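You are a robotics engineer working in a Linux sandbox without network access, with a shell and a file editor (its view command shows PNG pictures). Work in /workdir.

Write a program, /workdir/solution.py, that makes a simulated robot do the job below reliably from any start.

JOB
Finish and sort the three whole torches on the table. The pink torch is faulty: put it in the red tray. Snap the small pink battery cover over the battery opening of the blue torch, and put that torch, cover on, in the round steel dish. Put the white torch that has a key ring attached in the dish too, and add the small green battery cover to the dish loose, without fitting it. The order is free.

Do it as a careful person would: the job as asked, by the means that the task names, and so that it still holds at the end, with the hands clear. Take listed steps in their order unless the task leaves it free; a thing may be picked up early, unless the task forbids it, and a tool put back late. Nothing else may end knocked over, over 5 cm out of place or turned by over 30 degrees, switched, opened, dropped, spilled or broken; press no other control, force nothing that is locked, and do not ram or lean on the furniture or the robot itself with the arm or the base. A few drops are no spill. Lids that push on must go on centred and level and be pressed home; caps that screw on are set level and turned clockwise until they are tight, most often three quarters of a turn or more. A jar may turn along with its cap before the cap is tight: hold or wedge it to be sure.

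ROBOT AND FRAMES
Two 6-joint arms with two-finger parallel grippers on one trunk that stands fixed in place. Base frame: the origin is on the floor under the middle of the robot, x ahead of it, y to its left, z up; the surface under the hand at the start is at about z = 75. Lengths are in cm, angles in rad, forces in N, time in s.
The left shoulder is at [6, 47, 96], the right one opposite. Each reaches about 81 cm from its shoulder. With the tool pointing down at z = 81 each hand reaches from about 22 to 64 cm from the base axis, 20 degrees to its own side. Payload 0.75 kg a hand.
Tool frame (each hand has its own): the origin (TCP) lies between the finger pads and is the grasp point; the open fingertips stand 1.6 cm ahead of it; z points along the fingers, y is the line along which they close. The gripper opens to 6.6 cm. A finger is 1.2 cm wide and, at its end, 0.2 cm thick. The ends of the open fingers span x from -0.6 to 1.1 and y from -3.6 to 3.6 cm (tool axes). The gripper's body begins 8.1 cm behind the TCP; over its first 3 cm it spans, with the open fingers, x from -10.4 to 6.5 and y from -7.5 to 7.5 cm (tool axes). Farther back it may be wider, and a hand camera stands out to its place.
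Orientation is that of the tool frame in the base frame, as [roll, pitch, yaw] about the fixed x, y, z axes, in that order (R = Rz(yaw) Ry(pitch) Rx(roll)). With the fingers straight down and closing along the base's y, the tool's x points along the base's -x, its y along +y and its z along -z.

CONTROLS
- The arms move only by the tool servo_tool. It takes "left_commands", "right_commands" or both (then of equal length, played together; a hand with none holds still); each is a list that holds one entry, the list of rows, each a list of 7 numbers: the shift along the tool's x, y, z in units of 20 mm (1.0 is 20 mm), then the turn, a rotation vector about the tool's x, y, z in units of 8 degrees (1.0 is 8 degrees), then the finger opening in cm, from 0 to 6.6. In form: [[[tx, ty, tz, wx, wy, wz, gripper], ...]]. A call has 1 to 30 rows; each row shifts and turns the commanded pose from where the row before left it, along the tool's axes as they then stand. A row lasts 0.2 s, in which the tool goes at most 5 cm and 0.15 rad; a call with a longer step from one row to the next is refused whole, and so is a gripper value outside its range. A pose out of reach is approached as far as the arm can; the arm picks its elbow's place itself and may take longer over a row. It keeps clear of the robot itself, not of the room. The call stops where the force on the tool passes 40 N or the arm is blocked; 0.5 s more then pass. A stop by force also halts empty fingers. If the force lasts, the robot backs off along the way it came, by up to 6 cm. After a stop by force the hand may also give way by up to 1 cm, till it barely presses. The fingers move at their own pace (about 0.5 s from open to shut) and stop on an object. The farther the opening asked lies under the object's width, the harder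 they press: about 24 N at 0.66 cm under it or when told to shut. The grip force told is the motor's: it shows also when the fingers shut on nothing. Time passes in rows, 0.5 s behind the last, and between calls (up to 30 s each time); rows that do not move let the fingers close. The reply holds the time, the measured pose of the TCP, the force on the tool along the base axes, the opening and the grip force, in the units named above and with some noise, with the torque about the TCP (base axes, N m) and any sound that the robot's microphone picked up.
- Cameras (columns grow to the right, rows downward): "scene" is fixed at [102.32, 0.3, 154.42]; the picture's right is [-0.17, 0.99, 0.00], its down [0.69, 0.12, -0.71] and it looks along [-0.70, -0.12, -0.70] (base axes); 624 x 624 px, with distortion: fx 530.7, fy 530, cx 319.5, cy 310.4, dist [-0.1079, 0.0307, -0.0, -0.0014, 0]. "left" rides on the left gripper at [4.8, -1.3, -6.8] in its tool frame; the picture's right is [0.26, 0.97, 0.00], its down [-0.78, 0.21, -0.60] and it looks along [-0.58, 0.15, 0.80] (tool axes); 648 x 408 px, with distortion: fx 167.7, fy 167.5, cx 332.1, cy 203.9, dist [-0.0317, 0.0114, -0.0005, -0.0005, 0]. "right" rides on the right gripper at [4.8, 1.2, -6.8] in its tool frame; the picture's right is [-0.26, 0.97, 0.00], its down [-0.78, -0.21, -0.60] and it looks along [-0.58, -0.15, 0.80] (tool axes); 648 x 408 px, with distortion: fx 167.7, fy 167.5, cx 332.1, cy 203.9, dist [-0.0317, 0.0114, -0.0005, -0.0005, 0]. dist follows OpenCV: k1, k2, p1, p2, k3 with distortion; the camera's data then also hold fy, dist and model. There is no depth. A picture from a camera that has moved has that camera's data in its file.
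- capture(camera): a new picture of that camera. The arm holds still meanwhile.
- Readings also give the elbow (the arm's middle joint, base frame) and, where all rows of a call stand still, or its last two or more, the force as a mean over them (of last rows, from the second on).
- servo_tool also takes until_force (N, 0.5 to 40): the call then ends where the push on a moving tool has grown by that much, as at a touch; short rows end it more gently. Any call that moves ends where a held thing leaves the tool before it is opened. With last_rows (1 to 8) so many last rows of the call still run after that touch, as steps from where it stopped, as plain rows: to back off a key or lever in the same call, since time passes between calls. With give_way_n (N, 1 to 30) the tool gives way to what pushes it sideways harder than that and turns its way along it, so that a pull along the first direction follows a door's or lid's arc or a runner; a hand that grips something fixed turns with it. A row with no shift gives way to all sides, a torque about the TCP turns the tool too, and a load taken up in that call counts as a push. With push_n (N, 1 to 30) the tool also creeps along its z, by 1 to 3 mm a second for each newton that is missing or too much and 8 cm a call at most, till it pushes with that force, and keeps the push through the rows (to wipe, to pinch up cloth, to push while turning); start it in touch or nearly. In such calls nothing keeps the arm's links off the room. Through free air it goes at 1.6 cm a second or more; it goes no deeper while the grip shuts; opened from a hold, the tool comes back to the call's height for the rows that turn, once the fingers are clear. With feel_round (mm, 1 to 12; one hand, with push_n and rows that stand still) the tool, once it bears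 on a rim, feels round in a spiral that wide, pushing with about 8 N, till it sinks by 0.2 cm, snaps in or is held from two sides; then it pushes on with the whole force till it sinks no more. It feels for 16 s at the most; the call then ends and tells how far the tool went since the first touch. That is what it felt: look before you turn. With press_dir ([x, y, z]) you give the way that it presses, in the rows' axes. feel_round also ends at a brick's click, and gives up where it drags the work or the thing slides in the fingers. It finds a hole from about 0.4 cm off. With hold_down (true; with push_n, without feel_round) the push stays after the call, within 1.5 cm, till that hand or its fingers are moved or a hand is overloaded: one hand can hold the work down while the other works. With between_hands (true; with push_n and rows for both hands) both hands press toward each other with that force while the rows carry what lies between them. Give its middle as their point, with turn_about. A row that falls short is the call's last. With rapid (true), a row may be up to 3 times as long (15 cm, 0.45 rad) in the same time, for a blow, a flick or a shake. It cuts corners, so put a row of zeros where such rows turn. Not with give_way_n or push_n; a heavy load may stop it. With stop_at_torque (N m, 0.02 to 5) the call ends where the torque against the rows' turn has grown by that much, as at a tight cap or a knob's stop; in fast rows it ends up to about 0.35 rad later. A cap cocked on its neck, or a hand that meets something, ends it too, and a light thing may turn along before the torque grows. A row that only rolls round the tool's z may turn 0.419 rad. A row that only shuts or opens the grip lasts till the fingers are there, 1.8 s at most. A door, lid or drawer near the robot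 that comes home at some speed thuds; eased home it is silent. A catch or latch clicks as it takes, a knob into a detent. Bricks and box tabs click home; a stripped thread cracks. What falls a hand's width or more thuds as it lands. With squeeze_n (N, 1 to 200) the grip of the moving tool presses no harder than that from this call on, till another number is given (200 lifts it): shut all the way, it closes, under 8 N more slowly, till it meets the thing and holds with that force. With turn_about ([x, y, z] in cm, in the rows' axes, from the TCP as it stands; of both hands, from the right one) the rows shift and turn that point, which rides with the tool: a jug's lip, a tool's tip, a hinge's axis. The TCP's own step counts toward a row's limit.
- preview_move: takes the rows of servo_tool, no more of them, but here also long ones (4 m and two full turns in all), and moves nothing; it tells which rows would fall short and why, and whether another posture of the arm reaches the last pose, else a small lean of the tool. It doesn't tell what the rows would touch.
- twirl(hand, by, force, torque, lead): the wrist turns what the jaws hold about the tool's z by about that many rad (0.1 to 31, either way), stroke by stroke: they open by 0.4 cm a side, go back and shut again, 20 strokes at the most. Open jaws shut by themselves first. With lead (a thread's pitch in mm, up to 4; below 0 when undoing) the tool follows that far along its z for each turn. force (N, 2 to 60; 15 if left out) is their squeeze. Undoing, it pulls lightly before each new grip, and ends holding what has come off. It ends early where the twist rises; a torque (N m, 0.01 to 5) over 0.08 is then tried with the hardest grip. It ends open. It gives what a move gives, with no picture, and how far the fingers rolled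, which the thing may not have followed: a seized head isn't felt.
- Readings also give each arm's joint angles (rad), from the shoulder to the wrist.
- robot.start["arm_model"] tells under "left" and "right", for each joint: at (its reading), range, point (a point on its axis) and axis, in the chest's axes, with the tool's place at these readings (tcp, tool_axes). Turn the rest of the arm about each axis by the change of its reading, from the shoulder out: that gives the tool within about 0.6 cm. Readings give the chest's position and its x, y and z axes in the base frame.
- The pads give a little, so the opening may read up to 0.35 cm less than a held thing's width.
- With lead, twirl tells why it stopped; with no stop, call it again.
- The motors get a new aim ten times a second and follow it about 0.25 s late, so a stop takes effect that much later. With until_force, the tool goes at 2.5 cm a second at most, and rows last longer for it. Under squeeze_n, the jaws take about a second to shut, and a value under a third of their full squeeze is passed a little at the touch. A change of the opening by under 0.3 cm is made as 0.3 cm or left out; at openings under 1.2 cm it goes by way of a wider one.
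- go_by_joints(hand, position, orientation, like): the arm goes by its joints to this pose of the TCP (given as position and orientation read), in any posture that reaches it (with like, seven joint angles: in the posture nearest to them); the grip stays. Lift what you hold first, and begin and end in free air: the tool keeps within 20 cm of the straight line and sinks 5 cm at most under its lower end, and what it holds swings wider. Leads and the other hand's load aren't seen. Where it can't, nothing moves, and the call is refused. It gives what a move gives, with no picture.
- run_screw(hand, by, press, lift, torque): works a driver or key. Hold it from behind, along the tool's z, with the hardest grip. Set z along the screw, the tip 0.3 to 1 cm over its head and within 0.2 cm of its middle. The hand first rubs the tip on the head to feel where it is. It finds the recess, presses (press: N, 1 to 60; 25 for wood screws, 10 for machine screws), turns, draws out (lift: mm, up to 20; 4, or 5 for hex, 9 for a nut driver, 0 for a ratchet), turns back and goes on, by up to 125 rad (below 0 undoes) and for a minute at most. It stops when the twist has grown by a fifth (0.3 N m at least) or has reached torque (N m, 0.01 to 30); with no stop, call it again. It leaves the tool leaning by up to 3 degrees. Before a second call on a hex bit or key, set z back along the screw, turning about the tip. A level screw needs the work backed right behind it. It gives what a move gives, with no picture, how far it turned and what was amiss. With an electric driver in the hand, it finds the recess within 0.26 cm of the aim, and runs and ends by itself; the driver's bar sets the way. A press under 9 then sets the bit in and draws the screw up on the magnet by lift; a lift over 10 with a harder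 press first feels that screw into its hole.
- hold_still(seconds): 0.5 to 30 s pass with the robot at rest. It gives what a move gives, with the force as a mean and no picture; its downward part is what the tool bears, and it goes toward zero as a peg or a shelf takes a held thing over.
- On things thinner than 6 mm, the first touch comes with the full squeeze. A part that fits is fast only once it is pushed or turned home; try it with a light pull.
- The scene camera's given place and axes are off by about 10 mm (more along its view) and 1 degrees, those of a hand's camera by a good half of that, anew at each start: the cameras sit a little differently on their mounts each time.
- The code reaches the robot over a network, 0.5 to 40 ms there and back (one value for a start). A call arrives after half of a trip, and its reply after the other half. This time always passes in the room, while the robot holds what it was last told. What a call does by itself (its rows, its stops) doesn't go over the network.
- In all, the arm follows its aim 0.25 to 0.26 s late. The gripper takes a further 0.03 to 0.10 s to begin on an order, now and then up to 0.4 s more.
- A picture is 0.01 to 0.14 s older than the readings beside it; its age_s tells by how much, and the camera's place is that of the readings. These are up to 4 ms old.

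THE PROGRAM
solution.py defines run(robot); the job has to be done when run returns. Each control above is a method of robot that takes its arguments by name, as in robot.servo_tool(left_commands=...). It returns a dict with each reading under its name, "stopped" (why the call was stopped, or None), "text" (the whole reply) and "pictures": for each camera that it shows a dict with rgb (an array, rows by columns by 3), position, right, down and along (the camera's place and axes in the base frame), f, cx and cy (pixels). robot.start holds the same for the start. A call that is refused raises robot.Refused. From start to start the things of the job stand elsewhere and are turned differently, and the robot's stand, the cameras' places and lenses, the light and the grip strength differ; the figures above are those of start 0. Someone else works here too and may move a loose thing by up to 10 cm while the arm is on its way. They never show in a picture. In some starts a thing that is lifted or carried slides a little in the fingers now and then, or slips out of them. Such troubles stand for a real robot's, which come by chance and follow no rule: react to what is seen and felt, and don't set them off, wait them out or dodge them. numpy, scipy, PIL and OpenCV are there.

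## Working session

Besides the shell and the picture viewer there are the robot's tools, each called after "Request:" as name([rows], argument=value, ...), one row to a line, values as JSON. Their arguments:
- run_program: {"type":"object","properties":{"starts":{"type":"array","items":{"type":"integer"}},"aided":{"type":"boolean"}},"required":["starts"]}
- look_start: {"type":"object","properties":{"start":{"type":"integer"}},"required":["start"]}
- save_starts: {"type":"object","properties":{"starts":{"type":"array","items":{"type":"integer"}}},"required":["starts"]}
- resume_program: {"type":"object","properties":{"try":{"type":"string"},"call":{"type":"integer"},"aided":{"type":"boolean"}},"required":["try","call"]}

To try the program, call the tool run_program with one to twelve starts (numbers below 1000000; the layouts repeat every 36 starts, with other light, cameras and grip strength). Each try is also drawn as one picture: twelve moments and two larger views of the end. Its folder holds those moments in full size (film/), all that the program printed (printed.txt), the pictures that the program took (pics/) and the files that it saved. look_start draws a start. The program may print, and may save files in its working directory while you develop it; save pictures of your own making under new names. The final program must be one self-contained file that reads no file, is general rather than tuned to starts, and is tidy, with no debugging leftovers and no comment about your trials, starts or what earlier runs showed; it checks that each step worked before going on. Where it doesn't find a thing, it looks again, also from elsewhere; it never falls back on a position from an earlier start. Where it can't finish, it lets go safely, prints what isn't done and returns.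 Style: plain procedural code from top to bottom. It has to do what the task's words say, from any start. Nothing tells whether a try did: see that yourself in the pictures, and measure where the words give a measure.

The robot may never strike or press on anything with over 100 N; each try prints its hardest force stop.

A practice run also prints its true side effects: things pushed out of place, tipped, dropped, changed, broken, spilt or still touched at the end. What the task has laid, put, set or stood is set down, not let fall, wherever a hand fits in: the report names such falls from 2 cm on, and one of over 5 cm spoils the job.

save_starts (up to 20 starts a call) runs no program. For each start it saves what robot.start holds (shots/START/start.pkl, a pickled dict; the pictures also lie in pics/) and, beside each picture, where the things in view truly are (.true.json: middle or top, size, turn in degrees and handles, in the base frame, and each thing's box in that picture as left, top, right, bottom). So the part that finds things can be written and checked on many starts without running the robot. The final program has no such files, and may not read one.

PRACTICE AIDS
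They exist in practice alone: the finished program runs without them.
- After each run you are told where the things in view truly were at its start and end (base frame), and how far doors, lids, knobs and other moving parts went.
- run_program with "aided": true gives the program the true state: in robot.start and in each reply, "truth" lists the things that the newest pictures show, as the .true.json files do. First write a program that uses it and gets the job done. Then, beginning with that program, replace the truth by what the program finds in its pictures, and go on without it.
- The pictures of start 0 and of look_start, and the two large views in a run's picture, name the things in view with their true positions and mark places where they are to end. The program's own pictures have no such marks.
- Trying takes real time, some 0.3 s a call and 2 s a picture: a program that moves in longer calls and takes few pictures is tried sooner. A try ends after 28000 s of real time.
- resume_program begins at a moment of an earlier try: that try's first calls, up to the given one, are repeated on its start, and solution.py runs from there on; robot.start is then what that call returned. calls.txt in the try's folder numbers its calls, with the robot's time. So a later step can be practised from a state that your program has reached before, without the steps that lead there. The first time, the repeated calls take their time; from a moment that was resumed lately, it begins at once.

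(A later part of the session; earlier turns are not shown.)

View /workdir/tmp/m_end.png

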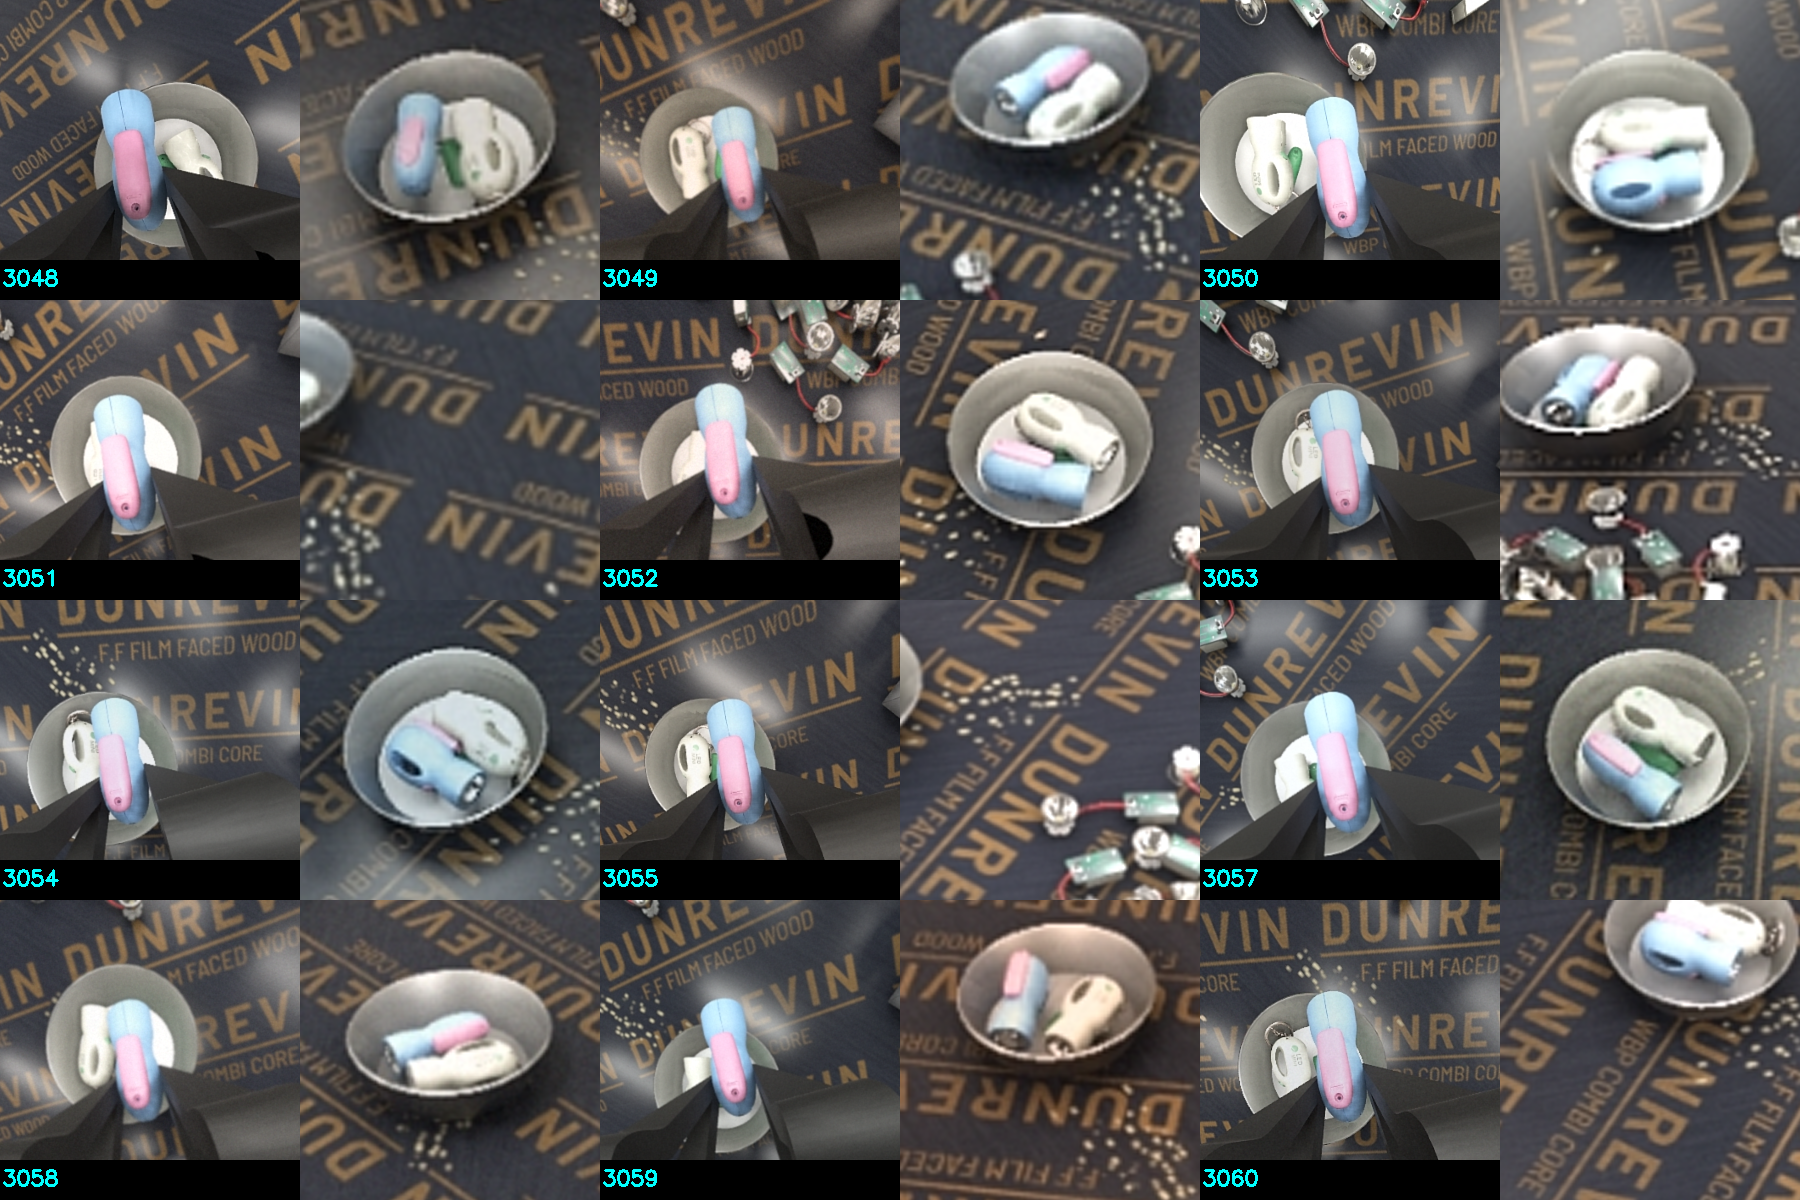

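View /workdir/tmp/m.png

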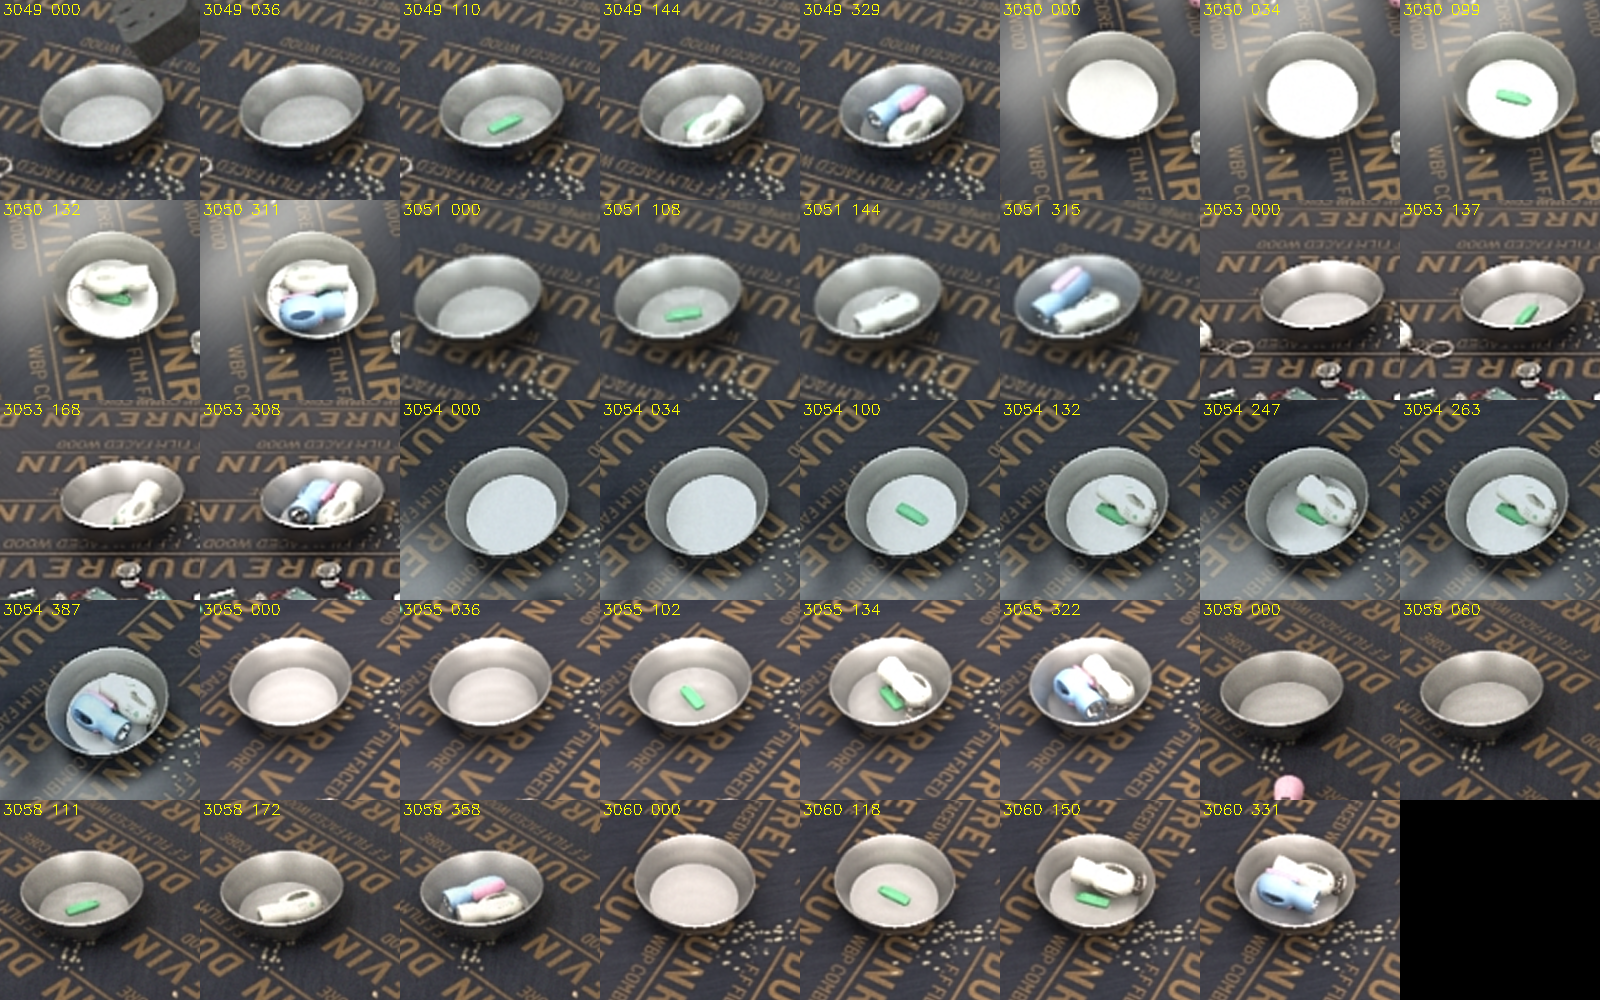

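```bash
cd /workdir && python -m py_compile solution.py && echo compiles; grep -nE "open\(|pickle|imread|imwrite|np\.load|np\.save|truth|trace|debug|TODO|trial|start [0-9]|earlier run" solution.py; echo "--imports"; grep -nE "^(import|from) " solution.py; echo "--prints"; grep -n "print(" solution.py; echo "--tail"; tail -70 solution.py
```

```text
compiles
--imports
17:from itertools import product
19:import cv2
20:import numpy as np
21:from scipy.interpolate import PchipInterpolator
22:from scipy.ndimage import gaussian_filter1d
23:from scipy.optimize import least_squares
24:from scipy.spatial import cKDTree
25:from scipy.spatial.transform import Rotation
--prints
1373:        print(f"The {load['thing']['name']} has slipped out of the fingers.")
1891:        print("Not done: the pink cover is not on the blue torch.")
1894:            print(f"Not done: the {thing['name']} is not in the {vessel['name']}.")
--tail
    arm = next((arm for arm in world["arms"] if arm["load"]), None)
    if arm is None:
        reaches = [np.linalg.norm(vessel["pose"][:2, 3] - shoulder(arm)) for arm in world["arms"]]
        arms = [arm for arm, reach in zip(world["arms"], reaches) if reach <= max(min(reaches), 65)]
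        styles = BY_THE_EDGES if thing["flat"] else BY_THE_HEAD
        arm = bring_in_reach(world, thing, arms, styles, lambda rest: table_places(world, thing, rest))
        if arm is None or not pick(world, arm, thing, styles):
            return False
    return put_in(world, arm, vessel, aside)


def take_stock(world):
    """Frees and parks the hands, and looks anew for each thing whose place has changed in the scene picture."""
    for arm in world["arms"]:
        put_back(world, arm)
        park(arm)
    before, world["view"] = world["view"], scene_view(world)
    world.setdefault("first view", world["view"])
    for thing in world["things"].values():
        known = thing["pose"] is not None
        fitted = thing["name"] == "pink cover" and cover_is_on(world)
        if fitted or known and not has_changed(before, world["view"], thing):
            continue
        if accept(thing, sightings(world, world["view"], thing)):
            if thing["vessel"] and not is_within(thing, thing["vessel"]):
                thing["vessel"] = None
        elif not (thing["vessel"] or known and "rim share" in thing and stands_there(world["view"], thing)):
            thing["pose"] = None


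def sort_thing(world, thing, vessel, aside):
    """One try at a thing. It counts as in its vessel once it shows there, or something new there and it nowhere."""
    needs_cover = thing["name"] == "blue torch"
    if needs_cover and not cover_is_on(world):
        fit_cover(world)
    ready = not needs_cover or cover_is_on(world)
    let_go_there = ready and deliver(world, thing, vessel, aside)
    before, left_at, thing["pose"] = world["view"], thing["pose"], None
    take_stock(world)
    if ready and thing["origin"] is not None and (vessel["pose"] is not None or find(world, vessel)):
        something_new = has_changed(before, world["view"], vessel)
        if thing["pose"] is None and not (let_go_there and something_new):
            find(world, thing, 0 if something_new else 0.06)
        if thing["pose"] is None and something_new:
            thing["pose"], thing["vessel"] = left_at if let_go_there else vessel["pose"], vessel
        elif is_within(thing, vessel):
            thing["vessel"] = vessel


def run(robot):
    """Gives each thing three tries in turn, and comes back up to four times to whatever is left undone."""
    sounds = []
    world = {"robot": robot, "sounds": sounds, "things": make_things(), "view": None,
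             "arms": [make_arm(robot, side, sounds) for side in ("left", "right")]}
    survey(world)
    take_stock(world)
    things = world["things"]
    goals = [(things["pink torch"], things["tray"], 0), (things["green cover"], things["dish"], 0),
             (things["white torch"], things["dish"], 1.8), (things["blue torch"], things["dish"], -2.0)]
    for _ in range(5):
        for thing, vessel, aside in goals:
            for _ in range(3):
                if not thing["vessel"] or thing is things["blue torch"] and not cover_is_on(world):
                    thing["vessel"] = None
                    sort_thing(world, thing, vessel, aside)
    if not cover_is_on(world):
        print("Not done: the pink cover is not on the blue torch.")
    for thing, vessel, _ in goals:
        if not thing["vessel"]:
            print(f"Not done: the {thing['name']} is not in the {vessel['name']}.")
```

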